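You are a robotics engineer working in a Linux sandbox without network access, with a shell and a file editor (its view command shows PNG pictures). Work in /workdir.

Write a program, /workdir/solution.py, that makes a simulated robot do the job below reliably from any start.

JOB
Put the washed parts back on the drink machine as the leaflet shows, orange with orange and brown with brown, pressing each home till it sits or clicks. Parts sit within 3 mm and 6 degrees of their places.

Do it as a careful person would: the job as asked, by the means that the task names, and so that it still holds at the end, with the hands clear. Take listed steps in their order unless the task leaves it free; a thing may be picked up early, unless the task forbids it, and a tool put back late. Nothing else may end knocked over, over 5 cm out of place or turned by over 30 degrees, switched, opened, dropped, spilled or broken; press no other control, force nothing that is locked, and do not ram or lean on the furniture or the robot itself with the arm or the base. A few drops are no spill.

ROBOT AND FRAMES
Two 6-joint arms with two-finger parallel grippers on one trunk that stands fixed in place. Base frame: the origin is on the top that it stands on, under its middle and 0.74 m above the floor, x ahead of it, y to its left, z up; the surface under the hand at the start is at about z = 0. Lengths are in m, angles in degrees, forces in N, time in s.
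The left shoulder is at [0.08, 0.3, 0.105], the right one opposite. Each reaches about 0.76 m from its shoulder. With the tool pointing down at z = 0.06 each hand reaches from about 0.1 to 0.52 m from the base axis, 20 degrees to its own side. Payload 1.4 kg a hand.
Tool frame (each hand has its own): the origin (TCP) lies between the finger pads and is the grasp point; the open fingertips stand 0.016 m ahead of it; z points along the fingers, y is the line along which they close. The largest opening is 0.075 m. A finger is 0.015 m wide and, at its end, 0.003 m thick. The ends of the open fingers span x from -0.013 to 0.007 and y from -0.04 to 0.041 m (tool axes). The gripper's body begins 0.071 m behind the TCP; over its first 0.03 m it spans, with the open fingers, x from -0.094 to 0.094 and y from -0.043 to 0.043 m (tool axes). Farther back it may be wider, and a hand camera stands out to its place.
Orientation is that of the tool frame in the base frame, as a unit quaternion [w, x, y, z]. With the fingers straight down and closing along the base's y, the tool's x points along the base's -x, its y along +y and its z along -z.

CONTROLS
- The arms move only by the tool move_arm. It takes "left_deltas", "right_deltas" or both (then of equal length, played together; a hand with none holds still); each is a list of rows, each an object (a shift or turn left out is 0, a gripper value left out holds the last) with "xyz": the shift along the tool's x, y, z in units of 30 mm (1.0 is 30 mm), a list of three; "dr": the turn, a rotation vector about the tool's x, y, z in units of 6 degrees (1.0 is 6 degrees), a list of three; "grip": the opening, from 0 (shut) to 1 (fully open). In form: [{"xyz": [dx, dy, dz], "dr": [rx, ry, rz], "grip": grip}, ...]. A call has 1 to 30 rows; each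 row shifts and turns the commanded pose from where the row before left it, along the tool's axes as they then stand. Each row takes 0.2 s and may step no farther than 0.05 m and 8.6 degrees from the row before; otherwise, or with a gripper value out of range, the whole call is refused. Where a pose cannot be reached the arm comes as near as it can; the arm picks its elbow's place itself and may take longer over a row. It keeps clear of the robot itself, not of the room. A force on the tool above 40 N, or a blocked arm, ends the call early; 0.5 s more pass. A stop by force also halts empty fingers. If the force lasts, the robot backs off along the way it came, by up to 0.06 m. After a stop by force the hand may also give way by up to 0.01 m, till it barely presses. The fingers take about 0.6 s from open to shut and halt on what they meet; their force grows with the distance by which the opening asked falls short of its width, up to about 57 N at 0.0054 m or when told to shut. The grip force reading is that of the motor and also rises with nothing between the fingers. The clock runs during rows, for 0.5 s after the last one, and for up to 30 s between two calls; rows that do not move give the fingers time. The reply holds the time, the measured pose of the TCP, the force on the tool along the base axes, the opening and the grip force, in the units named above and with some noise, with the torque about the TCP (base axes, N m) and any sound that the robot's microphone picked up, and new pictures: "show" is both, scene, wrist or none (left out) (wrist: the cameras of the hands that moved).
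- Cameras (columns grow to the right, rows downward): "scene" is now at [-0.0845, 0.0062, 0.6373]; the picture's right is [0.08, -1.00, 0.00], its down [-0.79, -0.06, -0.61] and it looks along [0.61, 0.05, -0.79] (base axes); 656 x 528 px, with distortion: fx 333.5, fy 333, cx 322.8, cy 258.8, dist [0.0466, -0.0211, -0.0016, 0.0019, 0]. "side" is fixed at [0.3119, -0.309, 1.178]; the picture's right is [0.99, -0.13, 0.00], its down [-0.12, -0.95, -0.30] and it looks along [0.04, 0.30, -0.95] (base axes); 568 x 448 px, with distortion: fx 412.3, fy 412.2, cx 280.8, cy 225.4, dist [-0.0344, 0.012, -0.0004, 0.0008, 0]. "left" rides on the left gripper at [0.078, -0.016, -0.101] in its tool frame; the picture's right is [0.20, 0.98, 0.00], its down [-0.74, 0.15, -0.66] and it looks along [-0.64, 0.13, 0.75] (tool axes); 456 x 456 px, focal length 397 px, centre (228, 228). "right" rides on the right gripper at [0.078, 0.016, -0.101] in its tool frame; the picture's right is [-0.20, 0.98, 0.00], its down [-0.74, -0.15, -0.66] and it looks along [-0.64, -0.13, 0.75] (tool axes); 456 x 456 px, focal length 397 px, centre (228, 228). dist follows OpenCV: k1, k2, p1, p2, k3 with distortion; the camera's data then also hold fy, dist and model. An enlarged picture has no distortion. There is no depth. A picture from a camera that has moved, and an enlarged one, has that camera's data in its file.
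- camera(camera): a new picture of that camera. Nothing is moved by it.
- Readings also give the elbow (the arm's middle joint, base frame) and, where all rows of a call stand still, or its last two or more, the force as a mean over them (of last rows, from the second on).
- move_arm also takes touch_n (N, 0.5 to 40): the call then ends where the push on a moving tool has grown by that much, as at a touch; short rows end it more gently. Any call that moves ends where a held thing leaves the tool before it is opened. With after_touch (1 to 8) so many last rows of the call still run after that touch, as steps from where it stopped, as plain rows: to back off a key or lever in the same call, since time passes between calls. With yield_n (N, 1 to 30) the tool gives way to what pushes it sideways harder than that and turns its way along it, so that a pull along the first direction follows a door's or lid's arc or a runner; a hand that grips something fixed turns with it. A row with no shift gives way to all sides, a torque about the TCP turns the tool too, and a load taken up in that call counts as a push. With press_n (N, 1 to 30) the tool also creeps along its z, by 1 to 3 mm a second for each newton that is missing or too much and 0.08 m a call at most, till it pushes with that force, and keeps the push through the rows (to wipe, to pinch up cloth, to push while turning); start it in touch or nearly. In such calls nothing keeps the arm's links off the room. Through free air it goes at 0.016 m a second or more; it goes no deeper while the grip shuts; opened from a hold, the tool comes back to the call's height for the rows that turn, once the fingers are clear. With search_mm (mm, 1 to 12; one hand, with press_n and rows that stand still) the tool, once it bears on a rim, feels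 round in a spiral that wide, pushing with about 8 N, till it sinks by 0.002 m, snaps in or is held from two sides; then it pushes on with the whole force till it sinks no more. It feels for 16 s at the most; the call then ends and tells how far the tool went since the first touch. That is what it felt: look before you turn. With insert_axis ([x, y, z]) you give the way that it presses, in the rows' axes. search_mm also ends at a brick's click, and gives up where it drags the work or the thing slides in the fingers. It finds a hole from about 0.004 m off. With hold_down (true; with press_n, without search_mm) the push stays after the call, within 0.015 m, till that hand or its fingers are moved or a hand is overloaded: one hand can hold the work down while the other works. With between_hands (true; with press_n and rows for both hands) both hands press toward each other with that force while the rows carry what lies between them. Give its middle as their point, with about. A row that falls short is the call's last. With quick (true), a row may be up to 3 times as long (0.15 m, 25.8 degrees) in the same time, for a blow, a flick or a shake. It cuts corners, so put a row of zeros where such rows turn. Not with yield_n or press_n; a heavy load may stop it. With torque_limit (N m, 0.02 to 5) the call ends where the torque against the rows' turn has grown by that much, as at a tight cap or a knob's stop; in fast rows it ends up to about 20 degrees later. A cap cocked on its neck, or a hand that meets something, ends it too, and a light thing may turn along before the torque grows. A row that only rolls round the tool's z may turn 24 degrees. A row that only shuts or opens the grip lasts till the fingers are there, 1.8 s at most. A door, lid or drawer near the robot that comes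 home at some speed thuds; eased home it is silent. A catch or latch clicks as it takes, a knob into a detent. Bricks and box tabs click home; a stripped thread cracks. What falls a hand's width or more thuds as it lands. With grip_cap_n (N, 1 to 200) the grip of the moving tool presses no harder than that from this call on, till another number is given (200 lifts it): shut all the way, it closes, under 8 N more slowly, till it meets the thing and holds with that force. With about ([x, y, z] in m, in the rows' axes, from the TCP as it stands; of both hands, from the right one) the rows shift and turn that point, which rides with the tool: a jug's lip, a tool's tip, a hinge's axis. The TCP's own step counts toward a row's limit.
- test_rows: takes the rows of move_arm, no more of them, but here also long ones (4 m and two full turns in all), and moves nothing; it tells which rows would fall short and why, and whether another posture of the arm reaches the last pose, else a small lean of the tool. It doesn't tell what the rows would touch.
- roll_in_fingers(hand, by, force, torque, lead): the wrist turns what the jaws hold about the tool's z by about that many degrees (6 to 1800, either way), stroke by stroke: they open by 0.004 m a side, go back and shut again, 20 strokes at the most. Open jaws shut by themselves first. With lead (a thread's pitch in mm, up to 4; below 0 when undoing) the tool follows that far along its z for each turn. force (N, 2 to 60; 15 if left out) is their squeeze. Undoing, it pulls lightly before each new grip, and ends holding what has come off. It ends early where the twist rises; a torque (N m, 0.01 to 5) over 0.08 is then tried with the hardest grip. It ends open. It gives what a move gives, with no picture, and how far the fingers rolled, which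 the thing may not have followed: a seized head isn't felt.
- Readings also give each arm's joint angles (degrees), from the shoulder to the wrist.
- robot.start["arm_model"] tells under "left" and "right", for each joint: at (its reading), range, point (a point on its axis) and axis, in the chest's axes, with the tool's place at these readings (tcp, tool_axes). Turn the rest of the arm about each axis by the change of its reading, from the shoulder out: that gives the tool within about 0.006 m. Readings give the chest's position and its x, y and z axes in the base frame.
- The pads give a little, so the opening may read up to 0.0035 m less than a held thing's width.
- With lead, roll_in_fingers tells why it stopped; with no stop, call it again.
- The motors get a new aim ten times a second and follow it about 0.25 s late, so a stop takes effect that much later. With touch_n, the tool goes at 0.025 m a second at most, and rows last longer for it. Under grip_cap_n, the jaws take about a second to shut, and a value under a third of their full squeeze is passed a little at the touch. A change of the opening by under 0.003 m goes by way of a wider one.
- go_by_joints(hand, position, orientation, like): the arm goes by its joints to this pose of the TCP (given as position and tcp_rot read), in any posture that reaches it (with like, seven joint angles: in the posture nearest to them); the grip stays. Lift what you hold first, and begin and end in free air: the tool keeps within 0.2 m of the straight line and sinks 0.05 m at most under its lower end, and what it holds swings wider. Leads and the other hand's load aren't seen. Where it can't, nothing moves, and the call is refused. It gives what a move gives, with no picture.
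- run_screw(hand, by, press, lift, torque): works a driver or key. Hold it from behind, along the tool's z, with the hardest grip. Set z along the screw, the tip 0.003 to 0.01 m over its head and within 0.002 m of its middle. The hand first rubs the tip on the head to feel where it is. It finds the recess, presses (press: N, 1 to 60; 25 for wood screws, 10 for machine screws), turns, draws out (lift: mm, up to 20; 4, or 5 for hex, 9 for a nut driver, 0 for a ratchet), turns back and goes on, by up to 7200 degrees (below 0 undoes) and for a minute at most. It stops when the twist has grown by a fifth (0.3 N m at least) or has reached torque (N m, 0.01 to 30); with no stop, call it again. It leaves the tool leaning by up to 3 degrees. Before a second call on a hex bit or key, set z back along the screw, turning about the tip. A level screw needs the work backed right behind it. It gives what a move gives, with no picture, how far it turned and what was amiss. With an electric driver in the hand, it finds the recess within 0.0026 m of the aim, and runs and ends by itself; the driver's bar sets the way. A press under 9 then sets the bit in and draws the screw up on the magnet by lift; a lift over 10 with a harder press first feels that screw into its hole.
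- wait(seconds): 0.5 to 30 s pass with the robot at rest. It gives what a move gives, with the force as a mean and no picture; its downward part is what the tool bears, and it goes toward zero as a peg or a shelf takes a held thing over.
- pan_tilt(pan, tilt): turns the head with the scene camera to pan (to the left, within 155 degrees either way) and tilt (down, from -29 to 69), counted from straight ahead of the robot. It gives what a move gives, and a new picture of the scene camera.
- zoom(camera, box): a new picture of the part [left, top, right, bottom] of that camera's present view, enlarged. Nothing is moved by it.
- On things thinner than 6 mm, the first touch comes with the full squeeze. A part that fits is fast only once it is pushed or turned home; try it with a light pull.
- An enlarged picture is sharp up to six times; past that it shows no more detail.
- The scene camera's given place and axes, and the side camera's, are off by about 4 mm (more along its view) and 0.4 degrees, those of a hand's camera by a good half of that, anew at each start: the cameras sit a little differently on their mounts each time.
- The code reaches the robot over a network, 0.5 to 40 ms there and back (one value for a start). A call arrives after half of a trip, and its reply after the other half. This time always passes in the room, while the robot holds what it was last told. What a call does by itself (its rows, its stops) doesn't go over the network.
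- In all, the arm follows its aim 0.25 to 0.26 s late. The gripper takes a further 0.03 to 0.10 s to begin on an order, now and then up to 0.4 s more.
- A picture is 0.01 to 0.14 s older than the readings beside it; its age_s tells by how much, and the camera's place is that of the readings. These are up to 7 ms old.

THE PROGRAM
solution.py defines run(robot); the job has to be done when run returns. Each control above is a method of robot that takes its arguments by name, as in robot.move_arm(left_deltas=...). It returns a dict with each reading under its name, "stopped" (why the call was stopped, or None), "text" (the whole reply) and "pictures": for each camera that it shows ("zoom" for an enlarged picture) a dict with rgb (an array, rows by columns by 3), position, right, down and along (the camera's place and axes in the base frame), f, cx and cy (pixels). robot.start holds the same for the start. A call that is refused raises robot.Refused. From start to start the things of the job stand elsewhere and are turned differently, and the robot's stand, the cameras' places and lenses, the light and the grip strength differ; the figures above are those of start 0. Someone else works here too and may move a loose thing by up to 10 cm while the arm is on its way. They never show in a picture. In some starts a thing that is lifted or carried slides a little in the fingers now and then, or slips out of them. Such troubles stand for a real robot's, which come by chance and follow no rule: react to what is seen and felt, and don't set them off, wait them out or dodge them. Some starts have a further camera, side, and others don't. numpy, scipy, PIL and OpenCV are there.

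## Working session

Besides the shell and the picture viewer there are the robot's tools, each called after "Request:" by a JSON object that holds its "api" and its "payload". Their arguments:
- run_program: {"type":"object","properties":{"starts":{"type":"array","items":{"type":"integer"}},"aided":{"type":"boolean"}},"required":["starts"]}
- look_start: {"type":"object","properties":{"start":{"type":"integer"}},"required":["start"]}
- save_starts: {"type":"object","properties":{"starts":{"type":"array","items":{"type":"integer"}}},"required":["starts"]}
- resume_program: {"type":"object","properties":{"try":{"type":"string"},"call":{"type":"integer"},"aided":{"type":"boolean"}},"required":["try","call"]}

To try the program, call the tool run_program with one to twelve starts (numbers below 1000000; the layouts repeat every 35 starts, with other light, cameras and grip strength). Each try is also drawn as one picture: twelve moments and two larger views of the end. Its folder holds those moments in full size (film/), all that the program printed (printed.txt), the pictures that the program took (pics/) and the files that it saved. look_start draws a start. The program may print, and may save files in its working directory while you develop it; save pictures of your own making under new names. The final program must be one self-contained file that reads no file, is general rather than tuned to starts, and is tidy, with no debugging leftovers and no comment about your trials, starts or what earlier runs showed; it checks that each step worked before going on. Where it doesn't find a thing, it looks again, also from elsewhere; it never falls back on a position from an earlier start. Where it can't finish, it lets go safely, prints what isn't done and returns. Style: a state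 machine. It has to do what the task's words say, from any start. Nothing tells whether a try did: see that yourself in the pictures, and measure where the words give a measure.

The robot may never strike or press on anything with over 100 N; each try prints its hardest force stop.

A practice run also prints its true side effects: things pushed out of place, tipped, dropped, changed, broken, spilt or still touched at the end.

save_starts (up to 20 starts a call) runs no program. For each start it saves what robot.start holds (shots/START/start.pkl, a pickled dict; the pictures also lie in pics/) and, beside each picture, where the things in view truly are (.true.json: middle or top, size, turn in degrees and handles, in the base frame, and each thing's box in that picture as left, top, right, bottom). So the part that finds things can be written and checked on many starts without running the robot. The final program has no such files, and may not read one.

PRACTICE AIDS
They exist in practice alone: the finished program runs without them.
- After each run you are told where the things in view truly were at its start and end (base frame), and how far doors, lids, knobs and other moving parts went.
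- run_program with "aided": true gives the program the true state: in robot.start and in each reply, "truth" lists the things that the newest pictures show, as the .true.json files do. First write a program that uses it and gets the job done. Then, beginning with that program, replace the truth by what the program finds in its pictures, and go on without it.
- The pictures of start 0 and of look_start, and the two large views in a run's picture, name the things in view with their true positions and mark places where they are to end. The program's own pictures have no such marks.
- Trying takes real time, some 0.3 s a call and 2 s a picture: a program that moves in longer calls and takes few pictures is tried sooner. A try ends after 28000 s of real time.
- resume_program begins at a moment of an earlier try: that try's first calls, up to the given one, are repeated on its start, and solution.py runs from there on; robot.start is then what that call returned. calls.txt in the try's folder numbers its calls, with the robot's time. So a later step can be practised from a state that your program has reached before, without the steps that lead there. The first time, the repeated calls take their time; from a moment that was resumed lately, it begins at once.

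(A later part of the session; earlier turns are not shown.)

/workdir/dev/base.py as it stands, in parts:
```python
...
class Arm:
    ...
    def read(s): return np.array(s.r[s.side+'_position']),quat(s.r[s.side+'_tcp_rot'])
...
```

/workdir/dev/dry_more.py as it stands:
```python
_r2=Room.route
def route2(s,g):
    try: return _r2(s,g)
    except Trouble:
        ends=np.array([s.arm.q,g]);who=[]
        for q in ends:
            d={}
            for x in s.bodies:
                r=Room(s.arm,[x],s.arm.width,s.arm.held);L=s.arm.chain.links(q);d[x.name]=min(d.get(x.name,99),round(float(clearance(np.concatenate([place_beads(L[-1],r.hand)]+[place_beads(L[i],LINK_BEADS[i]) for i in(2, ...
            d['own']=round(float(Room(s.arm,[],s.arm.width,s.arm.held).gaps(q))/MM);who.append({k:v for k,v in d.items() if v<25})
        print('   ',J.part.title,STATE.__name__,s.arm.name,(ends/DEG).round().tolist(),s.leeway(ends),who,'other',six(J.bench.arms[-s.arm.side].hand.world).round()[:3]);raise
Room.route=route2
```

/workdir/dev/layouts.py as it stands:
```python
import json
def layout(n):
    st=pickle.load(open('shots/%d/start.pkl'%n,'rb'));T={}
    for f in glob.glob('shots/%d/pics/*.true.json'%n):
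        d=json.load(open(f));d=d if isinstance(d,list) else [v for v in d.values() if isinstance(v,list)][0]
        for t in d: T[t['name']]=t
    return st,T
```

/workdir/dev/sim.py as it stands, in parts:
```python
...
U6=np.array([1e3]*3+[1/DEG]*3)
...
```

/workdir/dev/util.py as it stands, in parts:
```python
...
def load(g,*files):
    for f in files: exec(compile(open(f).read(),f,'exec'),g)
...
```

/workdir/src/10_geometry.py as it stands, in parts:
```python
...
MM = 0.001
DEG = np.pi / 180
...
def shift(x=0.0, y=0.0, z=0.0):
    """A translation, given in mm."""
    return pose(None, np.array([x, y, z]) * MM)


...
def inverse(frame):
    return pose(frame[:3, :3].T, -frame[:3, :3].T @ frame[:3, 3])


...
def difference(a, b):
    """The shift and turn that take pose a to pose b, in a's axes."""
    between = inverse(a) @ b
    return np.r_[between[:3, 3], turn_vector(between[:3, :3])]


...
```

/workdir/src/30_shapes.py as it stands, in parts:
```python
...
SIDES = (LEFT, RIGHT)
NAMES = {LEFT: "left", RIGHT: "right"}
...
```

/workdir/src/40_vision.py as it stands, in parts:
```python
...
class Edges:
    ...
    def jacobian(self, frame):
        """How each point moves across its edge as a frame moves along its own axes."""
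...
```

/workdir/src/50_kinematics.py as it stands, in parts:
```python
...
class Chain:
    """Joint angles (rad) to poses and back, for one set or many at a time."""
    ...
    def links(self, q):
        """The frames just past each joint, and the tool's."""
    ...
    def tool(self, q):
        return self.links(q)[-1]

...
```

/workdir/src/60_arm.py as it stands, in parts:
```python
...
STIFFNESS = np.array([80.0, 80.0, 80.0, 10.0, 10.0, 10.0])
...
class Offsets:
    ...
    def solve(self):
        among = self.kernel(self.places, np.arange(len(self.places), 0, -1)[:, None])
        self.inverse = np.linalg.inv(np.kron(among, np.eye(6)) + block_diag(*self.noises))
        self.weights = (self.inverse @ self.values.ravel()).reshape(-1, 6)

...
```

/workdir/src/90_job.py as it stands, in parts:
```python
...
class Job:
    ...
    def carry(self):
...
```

View /tmp/a.jpg

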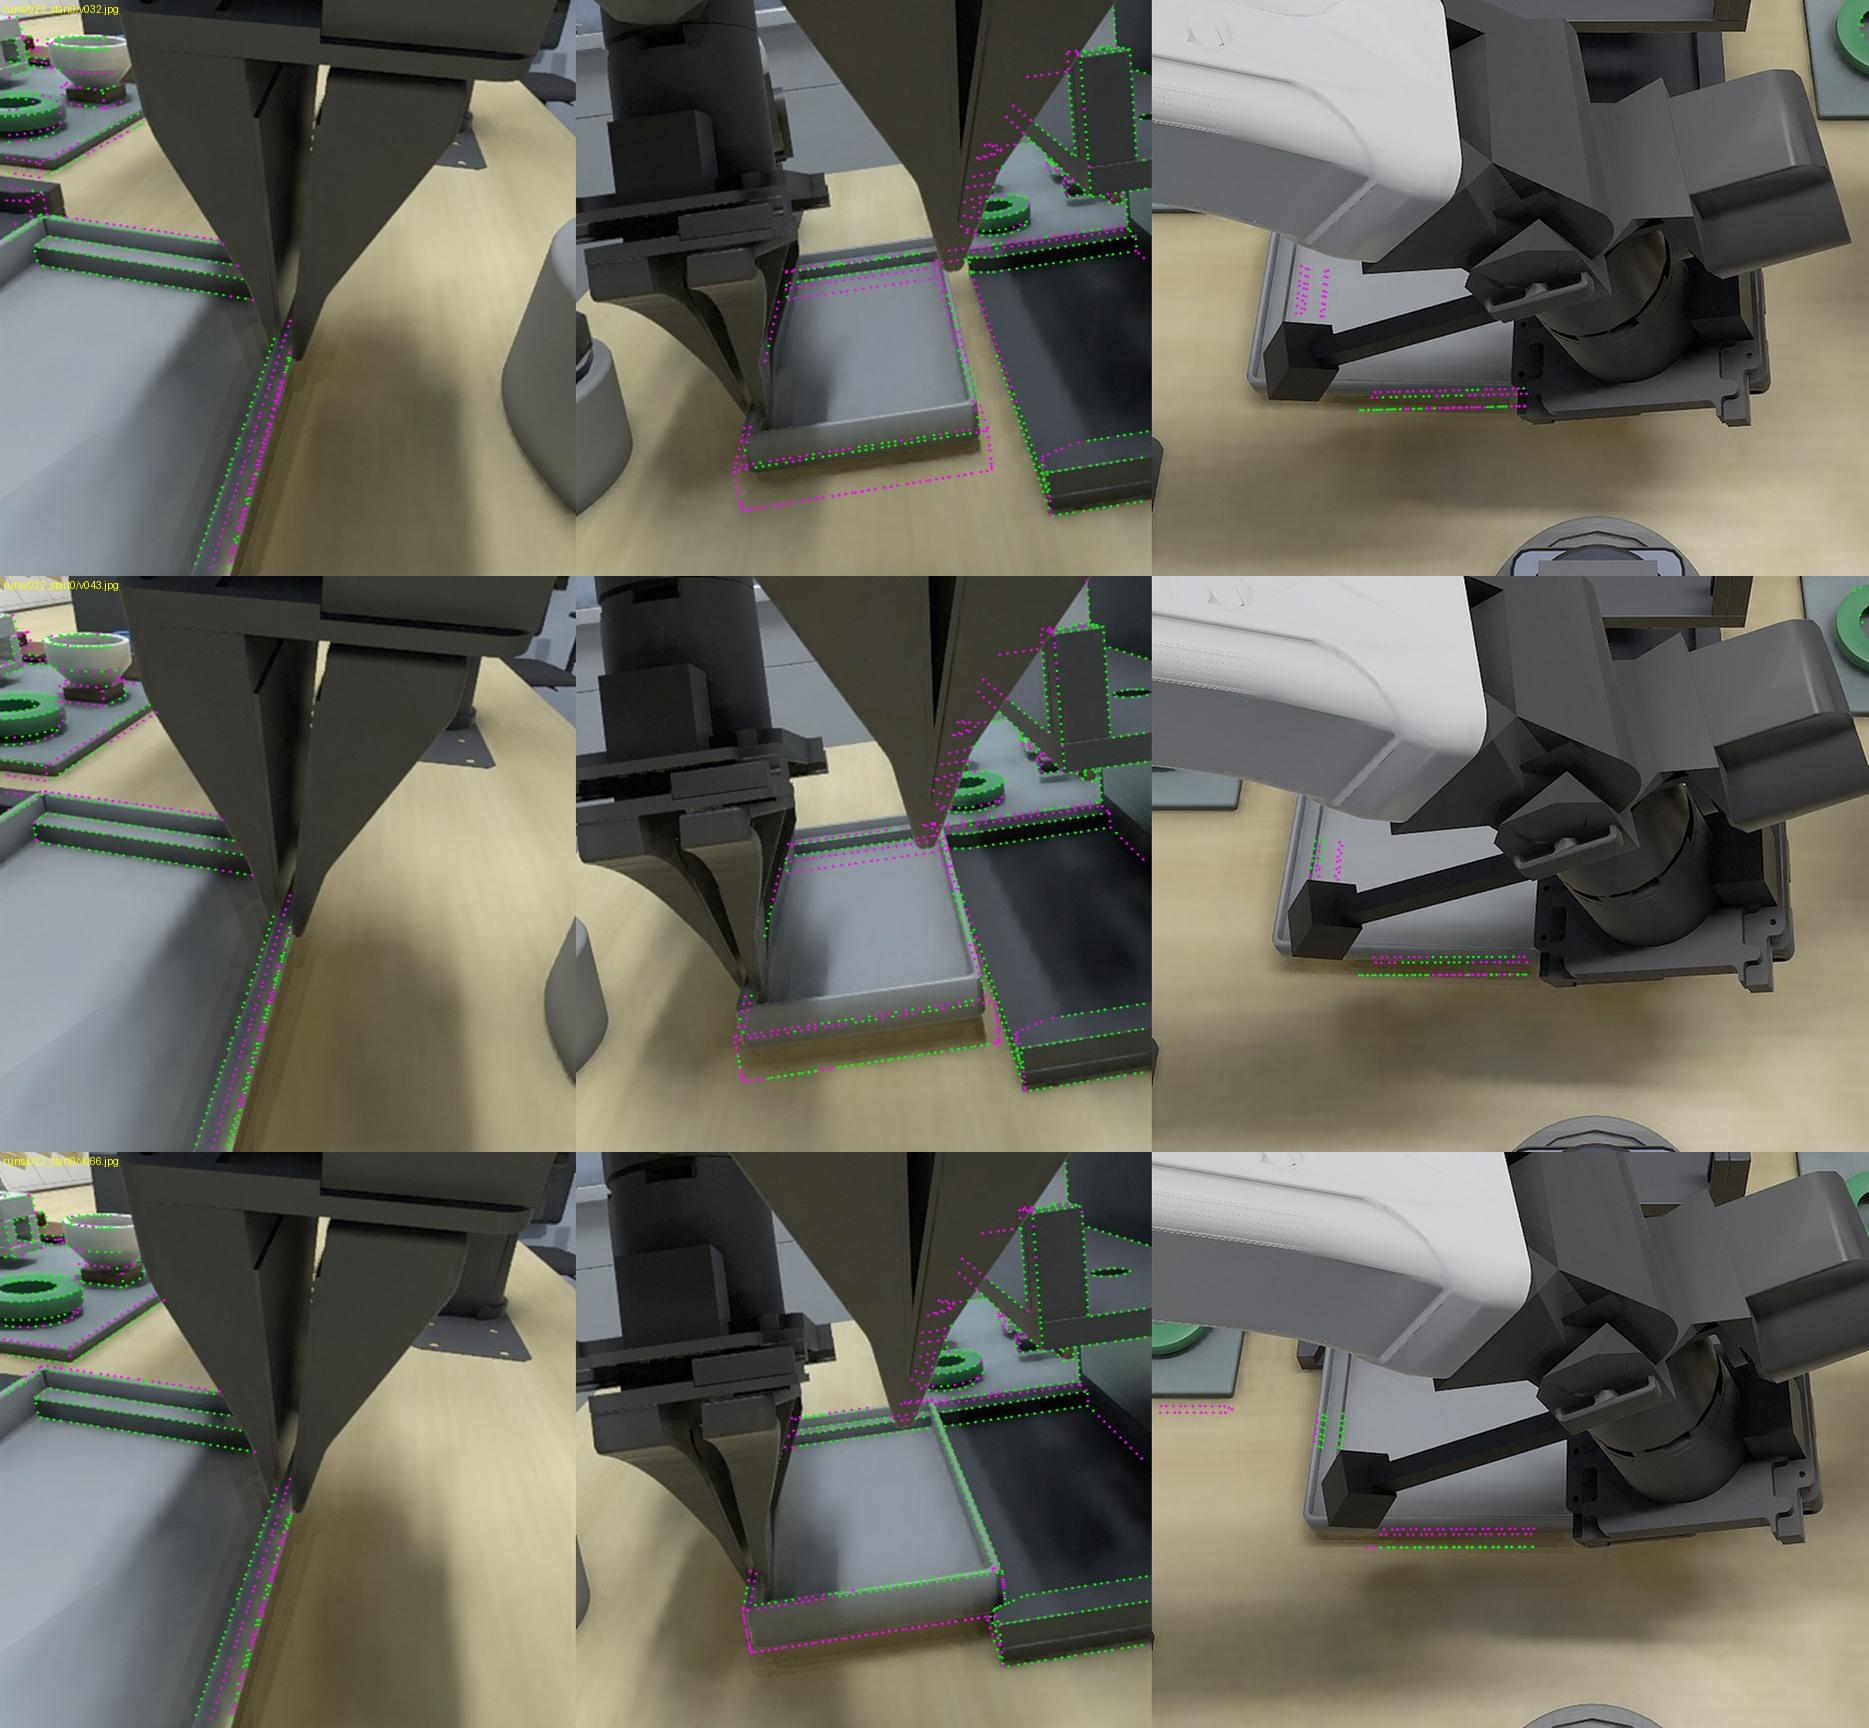

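```bash
cd /workdir && cat dev/replay.py dev/sim.py dev/dry.py dev/sub.py | cut -c1-220; cat > /tmp/d.py <<'E'
import sys,pickle,glob,numpy as np
np.set_printoptions(precision=1,suppress=True,linewidth=200)
for run in sys.argv[1:]:
    S=pickle.load(open(glob.glob('runs/%s*/calls.pkl'%run)[0],'rb'))['snaps']
    k=max(k for k in S if isinstance(k,tuple) and k[0]=='look'); d=pickle.loads(S[k])
    for s in (1,-1):
        o=d['arms'][s][1]; print(run,s)
        for q,v,n in zip(o['places'],o['values'],o['noises']):
            print(np.degrees(q).round(),np.degrees(v),np.degrees(np.sqrt(np.diag(n))))
E
python3 /tmp/d.py 022_start5 022_start0
```

```text
"""offline access to a run's snapshots: j=job_at('016',60)"""
import os
exec(open('/workdir/dev/sim.py').read())
_cwd=os.getcwd();os.makedirs('/tmp/w',exist_ok=True);os.chdir('/tmp/w');exec(open('/workdir/dev/hook.py').read());os.chdir(_cwd)
_LOG=sys.stdout;_PICS[0]=False
_RUNS={}
def run_data(run):
    if run not in _RUNS:
        d=glob.glob('/workdir/runs/%s*'%run)[0];_RUNS[run]=d,pickle.load(open(d+'/calls.pkl','rb'))
    return _RUNS[run]
def pic_at(run,n):
    d,D=run_data(run);r=next(c[2] for c in D['calls'] if c[2].get('n')==n);(cam,p),=r['pictures'].items()
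    return {**r,'pictures':{cam:{**p,'rgb':cv2.imread('%s/p%03d%s.png'%(d,n,cam))[...,::-1]}}}
class Tape:
    def __init__(s,run,n): s.run,s.n=run,n;s.start={**pickle.load(open('/workdir/shots/0/start.pkl','rb'))}
    def camera(s,**k): s.n+=1;return pic_at(s.run,s.n-1)
    zoom=pan_tilt=camera
def job_at(run,key):
    d,D=run_data(run);n=key if isinstance(key,int) else key[1];j=Job(Tape(run,n));JOB[0]=j;j.more=restore(j.bench,D['snaps'][key],False,j);_N[0]=n;return j
"""offline bench from saved starts: exec(open('dev/sim.py').read())"""
import sys,glob,pickle,time,json
exec(''.join(open(f).read() for f in sorted(glob.glob('/workdir/src/*.py'))))
exec(open('/workdir/dev/layouts.py').read())
np.set_printoptions(precision=2,suppress=True,linewidth=200)
U6=np.array([1e3]*3+[1/DEG]*3)
def six(T): return difference(np.eye(4),T)*U6
class Fake:
    def __init__(s,start): s.start=start
def bench(n):
    st,T=layout(n);b=Bench(Fake(st));b.machine.local=shift(289,40 if n!=13 else -60)
    for s,k in((1,'orange canister'),(-1,'cocoa canister')): b.mats[s].local=pose(None,[*T[k]['centre'][:2],0])@spin(z=T[k]['yaw']+90)
    b.head.local=camera_pose(st['pictures']['scene']);b.overview=View(st['pictures']['scene'],b.head)
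    return b
def put_arm(a,T,width=75):
    a.read=a.chain.joints(T);a.width=width
    for s,f in zip(SIDES,a.fingers): f.local=shift(y=s*width/2)
    a.reckon()
def render(b,frame,f=397,size=(456,456),centre=None,k=1,flip=False):
    v=View(dict(f=f/k,cx=(centre or size)[0]/(1 if centre else 2)/k,cy=(centre or size)[1]/(1 if centre else 2)/k,rgb=np.zeros((size[1]//k,size[0]//k,3))),frame)
    px=np.stack(np.meshgrid(np.arange(v.size[0]),np.arange(v.size[1])),-1).reshape(-1,2).astype(float)
    d,n,c=trace(b.scene,v.world[:3,3],v.rays(px));c[c[:,0]<0]=(150,120,170)
    im=(c*(0.6+0.3*n[:,2:]+0.15*n[:,1:2])*1.3).clip(0,255).reshape(v.size[1],v.size[0],3).astype(np.uint8)
    return im[::-1,::-1] if flip else im
"""dry run of the whole job with a perfect robot: planning only"""
import os;os.environ['OMP_NUM_THREADS']=os.environ['OPENBLAS_NUM_THREADS']='1'
exec(open('/workdir/dev/sim.py').read())
NOTE=[];ROWS=[0]
def moved(a,q,opening=None):
    if np.isnan(q).any(): raise Trouble('nan')
    if a.chain.leeway(q)<1: NOTE.append('LEE%d'%a.chain.leeway(q))
    put_arm(a,a.chain.tool(q),a.width if opening is None else opening);return True
def travel(a,path,pace=30,opening=None,**k): ROWS[0]+=len(a.paced(path,pace))+6;return moved(a,path[-1],opening)
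Arm.travel=travel
Arm.approach=Arm.push=Arm.feel=lambda a,goal,*x,**k: moved(a,a.chain.joints(goal))
Arm.ease=lambda a: True
Arm.grip=lambda a,o,*x: moved(a,a.q,o or (J.kind.width if J.todo else 0))
Bench.look=Bench.sight=Bench.find_fingers=lambda *a,**k: 1.0
Bench.survey=lambda b: None
Bench.missing=lambda b,p: []
Arm.clicked=property(lambda a:True,lambda a,v:None)
_route=Room.route
def route(s,g):
    t=time.time();r=_route(s,g);t=time.time()-t
    if t>2: NOTE.append('%s:%s:%.0fs'%(J.todo and J.part.title,STATE.__name__,t))
    return r
Room.route=route
if os.path.exists('/workdir/dev/dry_more.py'): exec(open('/workdir/dev/dry_more.py').read())
for n in map(int,sys.argv[1:]):
    b=bench(n);J=Job(b.robot);J.bench=b;J.todo=list(b.parts);STATE=J.survey;NOTE.clear();t0=time.time();ROWS[0]=0
    while STATE:
        try:
            if STATE.__name__=='set_down': NOTE.append('stage:'+J.part.title)
            STATE=STATE()
        except Trouble as e:
            NOTE.append('FAIL %s %s: %s'%(J.todo and J.part.title,STATE.__name__,e))
            if not J.todo: break
            p=J.todo.pop(0);p.parent=b.machine;p.local=p.home;STATE=J.plan
            for s,a in b.arms.items(): a.held=None;put_arm(a,aside(s))
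    print(n,'%.0fs'%(time.time()-t0),'travel %.0fs'%(ROWS[0]*.2),NOTE,flush=True)
def sub(p, *pairs):
    p='/workdir/'+p;s=open(p).read()
    for a,b in pairs:
        assert s.count(a)==1,(p,a,s.count(a))
        s=s.replace(a,b)
    open(p,'w').write(s)
def between(p,a,b,new):
    p='/workdir/'+p;s=open(p).read();i=s.index(a);j=s.index(b,i) if b else len(s);open(p,'w').write(s[:i]+new+s[j:])
022_start5 1
[ 21. -22. 107.  76.  94.  10.] [-0.4 -1.6  0.8  0.6 -1.5  0.7] [0.1 0.1 0.1 0.1 0.1 0.1]
[ -4. -16. 112.  74.  91.  -4.] [-1.7 -1.5  0.9  0.1 -2.1 -0.3] [0.2 0.1 0.1 0.1 0.1 0.3]
[  5.  29.  83.  67.  72. -84.] [-0.9 -1.2  1.4 -0.3 -1.3 -0.1] [0.1 0.1 0.2 0.2 0.1 0.2]
[  6.  30.  87.  61.  71. -85.] [-1.1 -1.3  2.1 -1.1 -1.2  0.1] [0.2 0.1 0.2 0.2 0.1 0.3]
[  6.  30.  82.  68.  71. -85.] [-1.  -1.2  2.  -1.  -1.3  0.3] [0.2 0.2 0.3 0.3 0.2 0.3]
[ 82.   6. 120.  35.  89.  -8.] [ 0.  -1.4  2.4 -0.8 -1.8  1.2] [0.1 0.2 0.2 0.2 0.3 0.1]
[ 79.   5. 119.  34.  89. -11.] [ 0.4 -1.1  2.  -0.3 -0.9  1.2] [0.1 0.2 0.2 0.2 0.2 0.1]
[ 77.   5. 118.  36.  87. -14.] [ 0.3 -1.1  2.  -0.2 -1.   1.2] [0.1 0.2 0.2 0.2 0.2 0.1]
[ 67.   9. 115.  35.  85. -23.] [ 0.2 -1.4  2.6 -1.  -0.9  1. ] [0.1 0.1 0.1 0.2 0.2 0.1]
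[ 70.   1. 109.  49.  87. -20.] [ 0.1 -1.   1.7 -0.4 -1.6  1.3] [0.1 0.1 0.1 0.1 0.1 0.1]
[ 90. -11. 134.  40. 133.  46.] [ 1.5 -0.1  0.7  1.8 -1.1  3.3] [0.1 0.1 0.1 0.1 0.1 0.2]
[ 78. -10. 137.  27. 128.  32.] [ 1.  -0.7  1.3  0.7 -0.7  2. ] [0.1 0.1 0.1 0.1 0.1 0.1]
[  9. -35. 123.  71.  58. -57.] [-2.2 -1.5  0.6  1.4 -2.2 -1.2] [0.1 0.1 0.1 0.1 0.1 0.2]
[ 67.  50.  46.  64. 139.  65.] [ 0.3 -1.1  3.3 -1.  -1.3  1.5] [0.1 0.4 0.9 0.7 0.1 0.3]
[ 66.  50.  52.  58. 139.  64.] [ 0.  -0.8  2.9 -0.9 -1.2  1.4] [0.1 0.3 0.6 0.5 0.1 0.3]
[ 66.  50.  42.  67. 139.  64.] [ 0.2 -0.6  2.5 -0.2 -1.1  1.9] [0.1 0.3 0.5 0.4 0.1 0.2]
[ 25. -17. 102.  70.  47. -57.] [-1.5 -1.3  0.9  1.1 -1.9 -0.5] [0.1 0.1 0.1 0.2 0.1 0.2]
[ 24. -17. 104.  68.  47. -56.] [-1.2 -1.3  1.   1.1 -2.  -0.5] [0.1 0.1 0.1 0.2 0.1 0.2]
[ 24. -17. 104.  68.  47. -56.] [-1.4 -1.3  0.9  1.1 -2.  -0.5] [0.1 0.1 0.1 0.2 0.1 0.2]
[ 24. -17. 104.  68.  46. -56.] [-1.4 -1.4  1.   1.1 -1.9 -0.5] [0.1 0.1 0.1 0.2 0.1 0.2]
[ 24. -18. 107.  66.  47. -56.] [-1.2 -1.2  0.9  1.  -1.8 -0.1] [0.1 0.1 0.1 0.2 0.1 0.2]
[ 24. -19. 114.  60.  47. -56.] [-1.6 -1.6  0.8  1.5 -1.8 -0.3] [0.1 0.1 0.1 0.2 0.1 0.2]
[ 24. -19. 114.  60.  46. -57.] [-1.4 -1.5  0.8  1.6 -1.9 -0.3] [0.1 0.1 0.1 0.2 0.1 0.2]
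[ 20. -18. 106.  71.  45. -63.] [-1.4 -1.4  0.9  1.1 -1.8 -0.2] [0.1 0.1 0.1 0.2 0.1 0.2]
022_start5 -1
[ 41. -13. 101.  74. 100.  29.] [ 0.3  0.3  0.2  1.6 -0.  -0.3] [0.1 0.1 0.1 0.1 0.1 0.1]
[  7.  -2. 100.  71.  90.   2.] [-0.3  0.1  0.   1.5 -0.7 -0.4] [0.1 0.1 0.1 0.1 0.1 0.3]
[ 24. -43. 126.  75.  57. -56.] [-0.9 -0.6  0.3  1.9 -0.6 -1.4] [0.2 0.1 0.1 0.2 0.1 0.3]
[ 5. 46. 53. 64. 90. -1.] [-0.5  0.1 -0.   1.4 -0.9 -0.5] [0.1 0.2 0.4 0.2 0.1 0.2]
[ 6. 46. 59. 58. 91. -1.] [-0.2  0.5 -0.9  2.1 -0.9 -0.5] [0.1 0.5 0.7 0.4 0.2 0.2]
[ 6. 46. 49. 67. 91. -1.] [-0.3 -0.   0.1  1.5 -0.9 -0.6] [0.1 0.4 0.7 0.5 0.2 0.2]
[88. 20. 96. 44. 90. -1.] [-0.3  0.5  0.6  2.  -0.3 -1. ] [0.2 0.3 0.3 0.3 0.3 0.2]
[88. 20. 99. 40. 90. -1.] [-0.5  0.3  0.8  2.  -0.2 -1.1] [0.2 0.2 0.3 0.3 0.3 0.2]
[ 87.  -3. 133.   4.  88.  -2.] [ 0.1  0.1  0.5  2.9  0.2 -1.1] [0.2 0.2 0.2 0.2 0.2 0.2]
[ 86.   1. 137.  -7.  87.  -1.] [-0.1 -0.3  1.2  2.5  0.1 -1.2] [0.2 0.2 0.2 0.2 0.2 0.2]
[ 86.  -3. 133.   3.  87.  -2.] [-0.5  0.5  1.   1.7 -0.1 -1.7] [0.2 0.2 0.2 0.3 0.2 0.2]
[ 80.  17. 108.  39. 143.  74.] [-0.6  0.5  0.8  0.4 -0.9 -2.3] [0.  0.1 0.2 0.2 0.1 0.2]
[ 80.  18. 109.  39. 145.  77.] [-0.4  1.   0.4  0.9 -0.1 -1.3] [0.  0.1 0.2 0.2 0.1 0.2]
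[ 80.  18. 108.  39. 145.  76.] [-0.4  1.1  0.5  0.8  0.1 -1.2] [0.  0.1 0.2 0.2 0.1 0.2]
[ 80.  18. 110.  34. 146.  76.] [-0.4  1.   0.6  0.5  0.1 -1.5] [0.  0.1 0.2 0.2 0.1 0.2]
[ 80.  17. 110.  37. 145.  74.] [-0.3  1.   0.7  0.5  0.2 -1.3] [0.  0.1 0.2 0.2 0.1 0.2]
[ 80.  18. 108.  39. 145.  75.] [-0.4  1.1  0.5  0.7  0.2 -1.1] [0.  0.1 0.2 0.2 0.1 0.2]
[ 81.  17. 109.  38. 146.  74.] [-0.2  1.1  0.6  0.5  0.2 -1.3] [0.  0.1 0.2 0.2 0.1 0.2]
[ 80.  18. 111.  36. 145.  76.] [-0.1  0.5  0.8  0.6 -0.4 -1.4] [0.  0.1 0.2 0.2 0.1 0.2]
[ 80.  18. 111.  35. 146.  75.] [-0.1  0.6  0.8  0.5 -0.5 -1.6] [0.  0.1 0.2 0.2 0.1 0.2]
[ 83.  17. 107.  45. 147.  80.] [-0.4  1.3 -0.   1.5 -0.3 -1. ] [0.  0.1 0.2 0.2 0.1 0.2]
[ 54. -32. 104.  60.  81.  -8.] [ 0.5 -0.2  0.4  2.1  0.2 -0.5] [0.1 0.1 0.1 0.1 0.2 0.1]
022_start0 1
[ 21. -22. 107.  75.  94.  11.] [-2.4  1.8 -0.2  2.5 -1.3 -0.2] [0.1 0.1 0.1 0.1 0.1 0.1]
[ -2. -13. 108.  71.  90.  -4.] [-1.4  2.5 -1.2  2.6 -1.4  0.9] [0.2 0.1 0.1 0.1 0.1 0.3]
[  6.  31.  76.  68.  71. -86.] [-3.4  4.3 -6.5  7.7 -4.2 -0.6] [0.1 0.2 0.4 0.3 0.1 0.2]
[  8.  31.  85.  57.  74. -84.] [-3.6  3.  -4.   5.7 -4.6 -0.3] [0.2 0.2 0.3 0.3 0.3 0.5]
[  7.  31.  80.  65.  74. -84.] [-2.9  3.  -4.3  6.1 -4.  -0.7] [0.3 0.2 0.4 0.4 0.2 0.4]
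[ 84.   5. 119.  35.  89.  -9.] [-2.9  2.  -0.5  3.1 -2.4  1. ] [0.2 0.2 0.3 0.2 0.3 0.2]
[ 82.   5. 118.  35.  89. -12.] [-2.6  1.   1.3  2.4 -1.5  0.9] [0.1 0.2 0.2 0.2 0.3 0.1]
[ 82.   6. 116.  36.  88. -12.] [-3.   0.8  1.4  2.2 -2.4  0.4] [0.1 0.2 0.2 0.2 0.2 0.1]
[ 80.   6. 116.  37.  87. -12.] [-2.9 -0.5  2.1  3.6 -1.9  0.5] [0.1 0.2 0.2 0.2 0.2 0.2]
[ 82.   7. 116.  35.  89. -12.] [-2.9 -0.6  2.5  3.2 -1.9 -0.6] [0.1 0.2 0.2 0.2 0.2 0.1]
[ 82.   7. 116.  34.  89. -10.] [-3.  -0.7  2.5  3.3 -1.8 -0.6] [0.1 0.2 0.2 0.2 0.2 0.1]
[ 82.   8. 115.  35.  89. -10.] [-2.8 -0.7  2.6  3.4 -1.5 -0.7] [0.1 0.2 0.2 0.2 0.2 0.1]
[ 80.   9. 114.  35.  88. -12.] [-3.  -0.8  2.6  3.4 -1.6 -0.8] [0.1 0.2 0.2 0.2 0.2 0.1]
022_start0 -1
[ 40. -13. 101.  75. 100.  28.] [-1.2  3.1 -2.4  3.4 -1.1 -1.8] [0.1 0.1 0.1 0.1 0.1 0.1]
[ 11.  -2. 100.  69.  93.  11.] [-0.1  3.4 -3.7  4.1 -1.  -0.6] [0.1 0.1 0.2 0.1 0.1 0.3]
[ 30. -33. 123.  69.  58. -60.] [-2.3  2.4 -1.4  4.2 -1.2 -3.2] [0.2 0.1 0.1 0.2 0.1 0.2]
```

```bash
cd /workdir && cat > dev/gpfit.py <<'E'
"""marginal likelihood of error models for the arm"""
exec(open('/workdir/dev/sim.py').read())
from scipy.optimize import minimize
st=pickle.load(open('/workdir/shots/0/start.pkl','rb'))
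CH={s:Chain(st,NAMES[s],s) for s in SIDES}
def adj(T):
    A=block_diag(T[:3,:3],T[:3,:3]);A[:3,3:]=np.cross(T[:3,3],T[:3,:3].T).T;return A
def load(run,skip=()):
    S=pickle.load(open(glob.glob('/workdir/runs/%s*/calls.pkl'%run)[0],'rb'))['snaps']
    k=max(k for k in S if isinstance(k,tuple) and k[0]=='look');d=pickle.loads(S[k]);out=[]
    for s in SIDES:
        o=d['arms'][s][1];c=CH[s];keep=[i for i in range(len(o['places'])) if (s,i) not in skip]
        if len(keep)<3: continue
        Q=o['places'][keep];V=o['values'][keep];N=o['noises'][keep]
        E=np.array([difference(c.tool(q),c.tool(q+v)) for q,v in zip(Q,V)]);R=[c.jacobian(q+v)@n@c.jacobian(q+v).T for q,v,n in zip(Q,V,N)]
        out.append(dict(name=run,s=s,Q=Q,E=E,R=np.array(R)))
    return out
MASS={1:(1.0,(0,0,.13)),2:(1.0,(-.05,0,.13)),3:(.45,(-.03,0,.05)),4:(.4,(0,0,.02)),6:(.7,(-.035,0,-.1))}
def torque(c,q):
    F=c.links(q);ax=[-c.side*F[0][:3,2],F[1][:3,1],F[2][:3,1],F[3][:3,1],-c.side*F[4][:3,0],-c.side*F[5][:3,2]];t=np.zeros(6)
    for i,(m,p) in MASS.items():
        w=carry(F[i],p)
        for j in range(min(i,5)+1): t[j]+=np.cross(w-F[j][:3,3],[0,0,-9.81*m])@ax[j]
    return t
def comps(D):
    c=CH[D['s']];Q=D['Q'];n=len(Q);J=np.array([c.jacobian(q) for q in Q]);F=[c.links(q) for q in Q];T=np.array([torque(c,q) for q in Q]);C={}
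    def lin(P): P=P.reshape(6*n,-1);return P@P.T
    def ker(k): return np.einsum('iaj,kbj,ikj->iakb',J,J,np.broadcast_to(k.reshape(n,n,-1),(n,n,6))).reshape(6*n,6*n)*DEG**2
    C['const']=lin(J*DEG)
    A=lambda get:np.array([adj(inverse(f[-1])@get(f)) for f in F])
    B=A(lambda f:c.base);C['base_mm']=lin(B[...,:3]*MM);C['base_deg']=lin(B[...,3:]*DEG)
    B=A(lambda f:f[5]@shift(z=40));C['tool_mm']=lin(B[...,:3]*MM);C['flange_deg']=lin(B[...,3:]*DEG)
    B=A(lambda f:f[6]);C['tcp_deg']=lin(B[...,3:]*DEG)
    C['link_mm']=sum(lin(A(lambda f:f[i])[...,:3]*MM) for i in range(5));C['link_deg']=sum(lin(A(lambda f:f[i])[...,3:]*DEG) for i in range(5))
    C['grav']=lin(J*(T/STIFFNESS)[:,None]);C['gravall']=lin((J*(T/STIFFNESS)[:,None]).sum(2))
    C['sign']=lin(J*np.tanh(T/0.1)[:,None]*DEG)
    d=Q[:,None]-Q;C['ecc']=ker(np.cos(d));C['ecc2']=ker(np.cos(2*d));C['own25']=ker(np.exp(-d**2/2/(25*DEG)**2));far=(d**2).sum(-1)/DEG**2/2
    C['rbf50']=ker(np.exp(-far/50**2));C['rbf12']=ker(np.exp(-far/12**2-abs(np.arange(n)[:,None]-np.arange(n))/5));C['white']=ker(np.eye(n));C['noise']=block_diag(*D['R'])
    return C
def nll(p,names,DS):
    f=0;g=np.zeros(len(p))
    for D in DS:
        K=sum(np.exp(2*x)*D['C'][k] for x,k in zip(p,names));Ki=np.linalg.inv(K);a=Ki@D['E'].ravel();f+=.5*a@D['E'].ravel()+.5*np.linalg.slogdet(K)[1]
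        W=Ki-np.outer(a,a);g+=[np.exp(2*x)*(W*D['C'][k]).sum() for x,k in zip(p,names)]
    return f,g
def forecast(sd,DS):
    out=[]
    for D in DS:
        K=sum(v**2*D['C'][k] for k,v in sd.items());e=D['E'].ravel()
        for i in range(1,len(D['Q'])):
            if np.linalg.norm(D['Q'][:i]-D['Q'][i],axis=1).min()>25*DEG:
                m=(e[6*i:6*i+6]-K[6*i:6*i+6,:6*i]@np.linalg.solve(K[:6*i,:6*i],e[:6*i]))*U6;out.append([np.linalg.norm(m[:3]),np.linalg.norm(m[3:])])
    return np.array(out)
def fit(names,DS):
    r=minimize(nll,np.log(np.full(len(names),.5)),args=(names,DS),jac=True,method='L-BFGS-B',bounds=[(-6,3)]*len(names));sd=dict(zip(names,np.exp(r.x)));o=forecast(sd,DS)
    print('%.1f'%r.fun,{k:round(v,2) for k,v in sd.items() if v>.005},'\n   forecast mm',o[:,0].round(0),'rms',np.sqrt((o**2).mean(0)));return sd
if __name__=='__main__':
    DS=load('022_start5')+load('022_start0',[(1,5),(1,6),(1,7)])+load('021')
    for D in DS: D['C']=comps(D);print(D['name'],len(D['Q']))
    fit(['const','rbf50','rbf12','noise'],DS)
    fit(list(DS[0]['C']),DS)
E
OMP_NUM_THREADS=1 python3 dev/gpfit.py
```

```text
022_start5 24
022_start5 22
022_start0 10
022_start0 3
021 50
021 6
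-3655.9 {'const': np.float64(1.47), 'rbf50': np.float64(0.79), 'rbf12': np.float64(0.04), 'noise': np.float64(2.09)} 
   forecast mm [ 4.  4.  8.  7.  5. 10.  1.  2.  3.  1.  8.  6.  5.  2.  6.  9. 19.  7.  9.  9.  7.  4.  1. 12.  4.  8.  2.  3.  2.] rms [7.04 1.49]
-3789.4 {'const': np.float64(1.1), 'base_mm': np.float64(5.48), 'base_deg': np.float64(0.53), 'tool_mm': np.float64(1.78), 'tcp_deg': np.float64(0.1), 'link_mm': np.float64(0.97), 'link_deg': np.float64(0.21), 'gravall': np.float64(0.08), 'sign': np.float64(0.84), 'ecc': np.float64(0.19), 'rbf12': np.float64(0.08), 'noise': np.float64(2.12)} 
   forecast mm [3. 1. 6. 1. 1. 1. 2. 2. 3. 1. 3. 4. 2. 2. 6. 9. 6. 6. 6. 6. 2. 1. 2. 4. 4. 3. 2. 4. 2.] rms [3.83 1.26]
```

```bash
cd /workdir && cat > /tmp/g.py <<'E'
__name__='x'
exec(open('/workdir/dev/gpfit.py').read().replace("round(v,2)","float(round(v,2))"))
DS=load('022_start5')+load('022_start0',[(1,5),(1,6),(1,7)])+load('021')
for D in DS:
    D['C']=C=comps(D);c=CH[D['s']];Q=D['Q'];n=len(Q);J=np.array([c.jacobian(q) for q in Q]);T=np.array([torque(c,q) for q in Q])
    lin=lambda P:P.reshape(6*n,-1)@P.reshape(6*n,-1).T
    for j in range(6):
        C['w%d'%j]=block_diag(*[np.outer(a[:,j],a[:,j]) for a in J])*DEG**2
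        for w in (0.02,0.1,0.3): C['s%d_%s'%(j,w)]=lin(J[:,:,j]*np.tanh(T[:,j:j+1]/w)*DEG)
        C['g%d'%j]=lin(J[:,:,j]*T[:,j:j+1]*DEG)
    if D['name']=='022_start5': print(np.c_[np.degrees(Q).round(),T][::2])
base=['const','base_mm','base_deg','tool_mm','link_mm','link_deg','ecc','rbf50','rbf12','noise']
fit(base,DS)
fit(base+['w%d'%j for j in range(6)]+['s%d_%s'%(j,w) for j in range(1,6) for w in (0.02,0.1,0.3)]+['g%d'%j for j in range(1,6)],DS)
fit(['const','base_mm','base_deg','tool_mm','flange_deg','sign','rbf50','rbf12','noise'],DS)
E
OMP_NUM_THREADS=1 python3 /tmp/g.py
```

```text
[[ 21.   -22.   107.    76.    94.    10.     0.     2.49   5.43   0.59  -0.02  -0.  ]
 [  5.    29.    83.    67.    72.   -84.     0.     9.12   5.34   0.18   0.11   0.  ]
 [  6.    30.    82.    68.    71.   -85.     0.     9.19   5.31   0.14   0.11  -0.  ]
 [ 79.     5.   119.    34.    89.   -11.     0.     6.26   5.55   0.63  -0.     0.  ]
 [ 67.     9.   115.    35.    85.   -23.     0.     6.76   5.57   0.64   0.02   0.  ]
 [ 90.   -11.   134.    40.   133.    46.     0.     3.93   5.47   0.51  -0.32   0.02]
 [  9.   -35.   123.    71.    58.   -57.     0.     1.03   5.57   0.62   0.23   0.  ]
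 [ 66.    50.    52.    58.   139.    64.     0.    11.8    5.77   0.59  -0.34  -0.  ]
 [ 25.   -17.   102.    70.    47.   -57.     0.     3.18   5.54   0.71   0.29   0.  ]
 [ 24.   -17.   104.    68.    47.   -56.     0.     3.25   5.61   0.7    0.3    0.  ]
 [ 24.   -18.   107.    66.    47.   -56.     0.     3.24   5.68   0.7    0.3    0.  ]
 [ 24.   -19.   114.    60.    46.   -57.     0.     3.22   5.8    0.7    0.3    0.  ]]
[[ 41.   -13.   101.    74.   100.    29.     0.     3.77   5.49   0.53  -0.06   0.  ]
 [ 24.   -43.   126.    75.    57.   -56.     0.     0.04   5.43   0.65   0.23   0.  ]
 [  6.    46.    59.    58.    91.    -1.     0.    11.41   5.73   0.53  -0.01   0.  ]
 [ 88.    20.    96.    44.    90.    -1.     0.     8.44   5.68   0.58  -0.     0.  ]
 [ 87.    -3.   133.     4.    88.    -2.     0.     5.55   5.91   1.18   0.01  -0.  ]
 [ 86.    -3.   133.     3.    87.    -2.     0.     5.54   5.9    1.18   0.02  -0.  ]
 [ 80.    18.   109.    39.   145.    77.     0.     7.73   5.3    0.45  -0.39  -0.  ]
 [ 80.    18.   110.    34.   146.    76.     0.     7.77   5.3    0.51  -0.39  -0.01]
 [ 80.    18.   108.    39.   145.    75.     0.     7.77   5.31   0.46  -0.39  -0.  ]
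 [ 80.    18.   111.    36.   145.    76.     0.     7.7    5.27   0.48  -0.39  -0.  ]
 [ 83.    17.   107.    45.   147.    80.     0.     7.59   5.31   0.38  -0.41  -0.  ]]
-3770.5 {'const': 1.21, 'base_mm': 5.33, 'base_deg': 0.51, 'tool_mm': 1.8, 'link_mm': 0.85, 'link_deg': 0.53, 'ecc': 0.23, 'rbf50': 0.16, 'rbf12': 0.08, 'noise': 2.03} 
   forecast mm [3. 1. 6. 2. 0. 2. 2. 2. 2. 1. 4. 4. 3. 2. 6. 7. 7. 6. 5. 6. 2. 1. 2. 4. 4. 5. 2. 4. 3.] rms [3.89 1.31]
-3794.7 {'const': 1.02, 'base_mm': 5.59, 'base_deg': 0.53, 'tool_mm': 2.08, 'link_mm': 0.88, 'link_deg': 0.18, 'ecc': 0.21, 'rbf12': 0.07, 'noise': 2.07, 'w0': 0.07, 's1_0.1': 0.01, 's1_0.3': 0.33, 's3_0.02': 1.74, 's3_0.1': 0.01, 's3_0.3': 0.01, 's4_0.1': 1.13, 's4_0.3': 0.68, 's5_0.3': 0.03, 'g1': 0.04, 'g3': 0.53, 'g4': 0.02, 'g5': 0.3} 
   forecast mm [3. 1. 6. 1. 1. 1. 2. 2. 3. 1. 3. 4. 2. 1. 5. 9. 6. 5. 6. 5. 2. 1. 2. 4. 4. 3. 2. 4. 2.] rms [3.68 1.25]
-3768.9 {'const': 1.08, 'base_mm': 5.49, 'base_deg': 0.52, 'tool_mm': 2.24, 'flange_deg': 0.15, 'sign': 0.91, 'rbf50': 0.2, 'rbf12': 0.07, 'noise': 2.2} 
   forecast mm [3. 2. 7. 1. 1. 2. 2. 2. 3. 1. 2. 4. 3. 3. 6. 9. 7. 5. 6. 6. 2. 2. 2. 2. 4. 5. 2. 4. 3.] rms [4.08 1.32]
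```

```bash
cd /workdir; ./lg 021 all | sed -n '1,40p' | cut -c1-100; nproc; free -g; ps aux --sort=-%cpu | head -5 | cut -c1-200
```

```text
[116 0s] == align left chute
[117 3s]  l 8 t 220.7 F [-0.6, -0.8, -0.8] w 40.4/56
[118 5s]  l 8 t 222.8 F [1.1, 1.6, -2.5] w 40.4/56
[119 7s]  l 8 t 224.9 F [0.6, 0.2, -0.1] w 40.4/56
[120 9s]  l 8 t 227.1 F [0.5, -1.8, 1.6] w 40.4/56
[123 14s] look l+ 0.66 hand [0.4 0.2 -0.6 0.1 0 0.3] subj 0.57 [1.5 -0.2 -0.3 0 0.1 0 ] AT [1 -0.2 4
[123 14s] == enter left chute
[124 24s]  l 27 t 236.3 F [0.6, 0.9, -2.7] w 40.4/56
[127 30s] look l+ 0.66 hand [-1.3 0.1 1.9 -0.1 0 -0.2] subj 0.57 [-2.1 0.2 0.5 0.1 -0.2 -0.1] AT [0.
[128 37s]  l 8 t 243.0 F [0.1, -2.3, 1.3] w 40.4/56
[128 37s] == align left chute
[129 40s]  l 8 t 245.2 F [0.5, -0.7, -0.2] w 40.4/56
[130 42s]  l 8 t 247.4 F [0.6, -1.0, -0.2] w 40.4/56
[131 45s]  l 8 t 249.5 F [0.6, -0.8, -1.6] w 40.4/56
[132 48s]  l 8 t 251.7 F [1.9, -1.5, -0.4] w 40.4/56
[135 53s] look l+ 0.65 hand [-1.2 0.8 1.1 -0.1 0.1 0 ] subj 0.63 [-0.7 0.1 -0.2 0 -0.3 0 ] AT [1 1.1
[136 59s]  l 8 t 257.9 F [-1.0, -0.5, -1.4] w 40.4/56
[137 62s]  l 8 t 260.2 F [0.7, -0.5, -1.2] w 40.4/56
[138 64s]  l 8 t 262.3 F [0.8, -1.0, 1.1] w 40.4/56
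[141 69s] look l+ 0.66 hand [0 -0.1 0.3 0 0 0.1] subj 0.67 [-0.1 0.1 0 0.1 0 0.1] AT [-0.6 0.1 13.9 
[141 69s] == enter left chute
[142 79s]  l 27 t 271.7 F [-0.7, 1.2, -2.5] w 40.4/57
[145 84s] look l+ 0.64 hand [0.1 0.1 -2.4 0.2 0 0.1] subj 0.56 [2.4 -0.5 -1.4 -0.6 0.2 -0.3] AT [5.4
[145 84s] == align left chute
[146 91s]  l 8 t 277.5 F [0.8, 0.2, -0.4] w 40.4/56
[147 93s]  l 8 t 279.7 F [1.2, 0.7, -0.4] w 40.4/56
[148 96s]  l 8 t 281.9 F [2.1, -3.0, 1.0] w 40.4/56
[149 99s]  l 8 t 284.0 F [1.5, -2.5, 3.4] w 40.4/56
[152 103s] look l+ 0.67 hand [0.1 0.4 0.5 -0.1 0 -0.1] subj 0.58 [-1 0.1 0.5 0.1 -0.1 0.3] AT [-1.3 
[153 109s]  l 8 t 289.4 F [0.8, 0.3, -0.4] w 40.4/56
[154 112s]  l 8 t 291.6 F [0.5, 0.4, -1.5] w 40.4/57
[157 117s] look l+ 0.65 hand [0 -0.7 1 -0.1 0 0 ] subj 0.65 [-1.2 0.4 0.8 0.5 -0.2 -0.1] AT [-1.3 -0
[158 124s]  l 8 t 298.1 F [0.6, 0.3, -1.5] w 40.4/56
[161 130s] look l+ 0.66 hand [0 -0.2 0 0 0 0 ] subj 0.65 [0 0 0.1 0 -0.1 0 ] AT [0.4 -0.5 11.8 0.1 -
[161 131s] == enter left chute
[162 144s]  l 26 t 308.8 F [1.0, 1.3, -2.4] w 40.4/56
[165 150s] look l+ 0.66 hand [-0.6 0.5 0.2 0 0 -0.1] subj 0.64 [0.1 0 -0.1 0 -0.1 -0.1] AT [2.3 -1.2
[165 150s] == press left chute
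[166 159s]  l 13 t 315.9 F [1.5, 0.0, 0.6] w 40.4/56 heard: snap
[167 161s]  l 2 t 316.8 F [0.6, -1.6, 1.8] w 40.4/56
2
               total        used        free      shared  buff/cache   available
Mem:               3           0           3           0           0           3
Swap:              0           0           0
USER       PID %CPU %MEM    VSZ   RSS TTY      STAT START   TIME COMMAND
root      4049  0.2  0.0      0     0 ?        I    21:49   0:15 [kdamond.0]
root         1  0.2  0.3  66504 13648 ?        S<Ll 18:16   0:48 /process_api --firecracker-init --addr 0.0.0.0:2024 --max-ws-buffer-size 32768 --block-local-connections --log-vsock-port 5002 --contro
root      4842  0.0  0.0      0     0 ?        I    22:59   0:00 [kworker/0:1-virtio_vsock]
```

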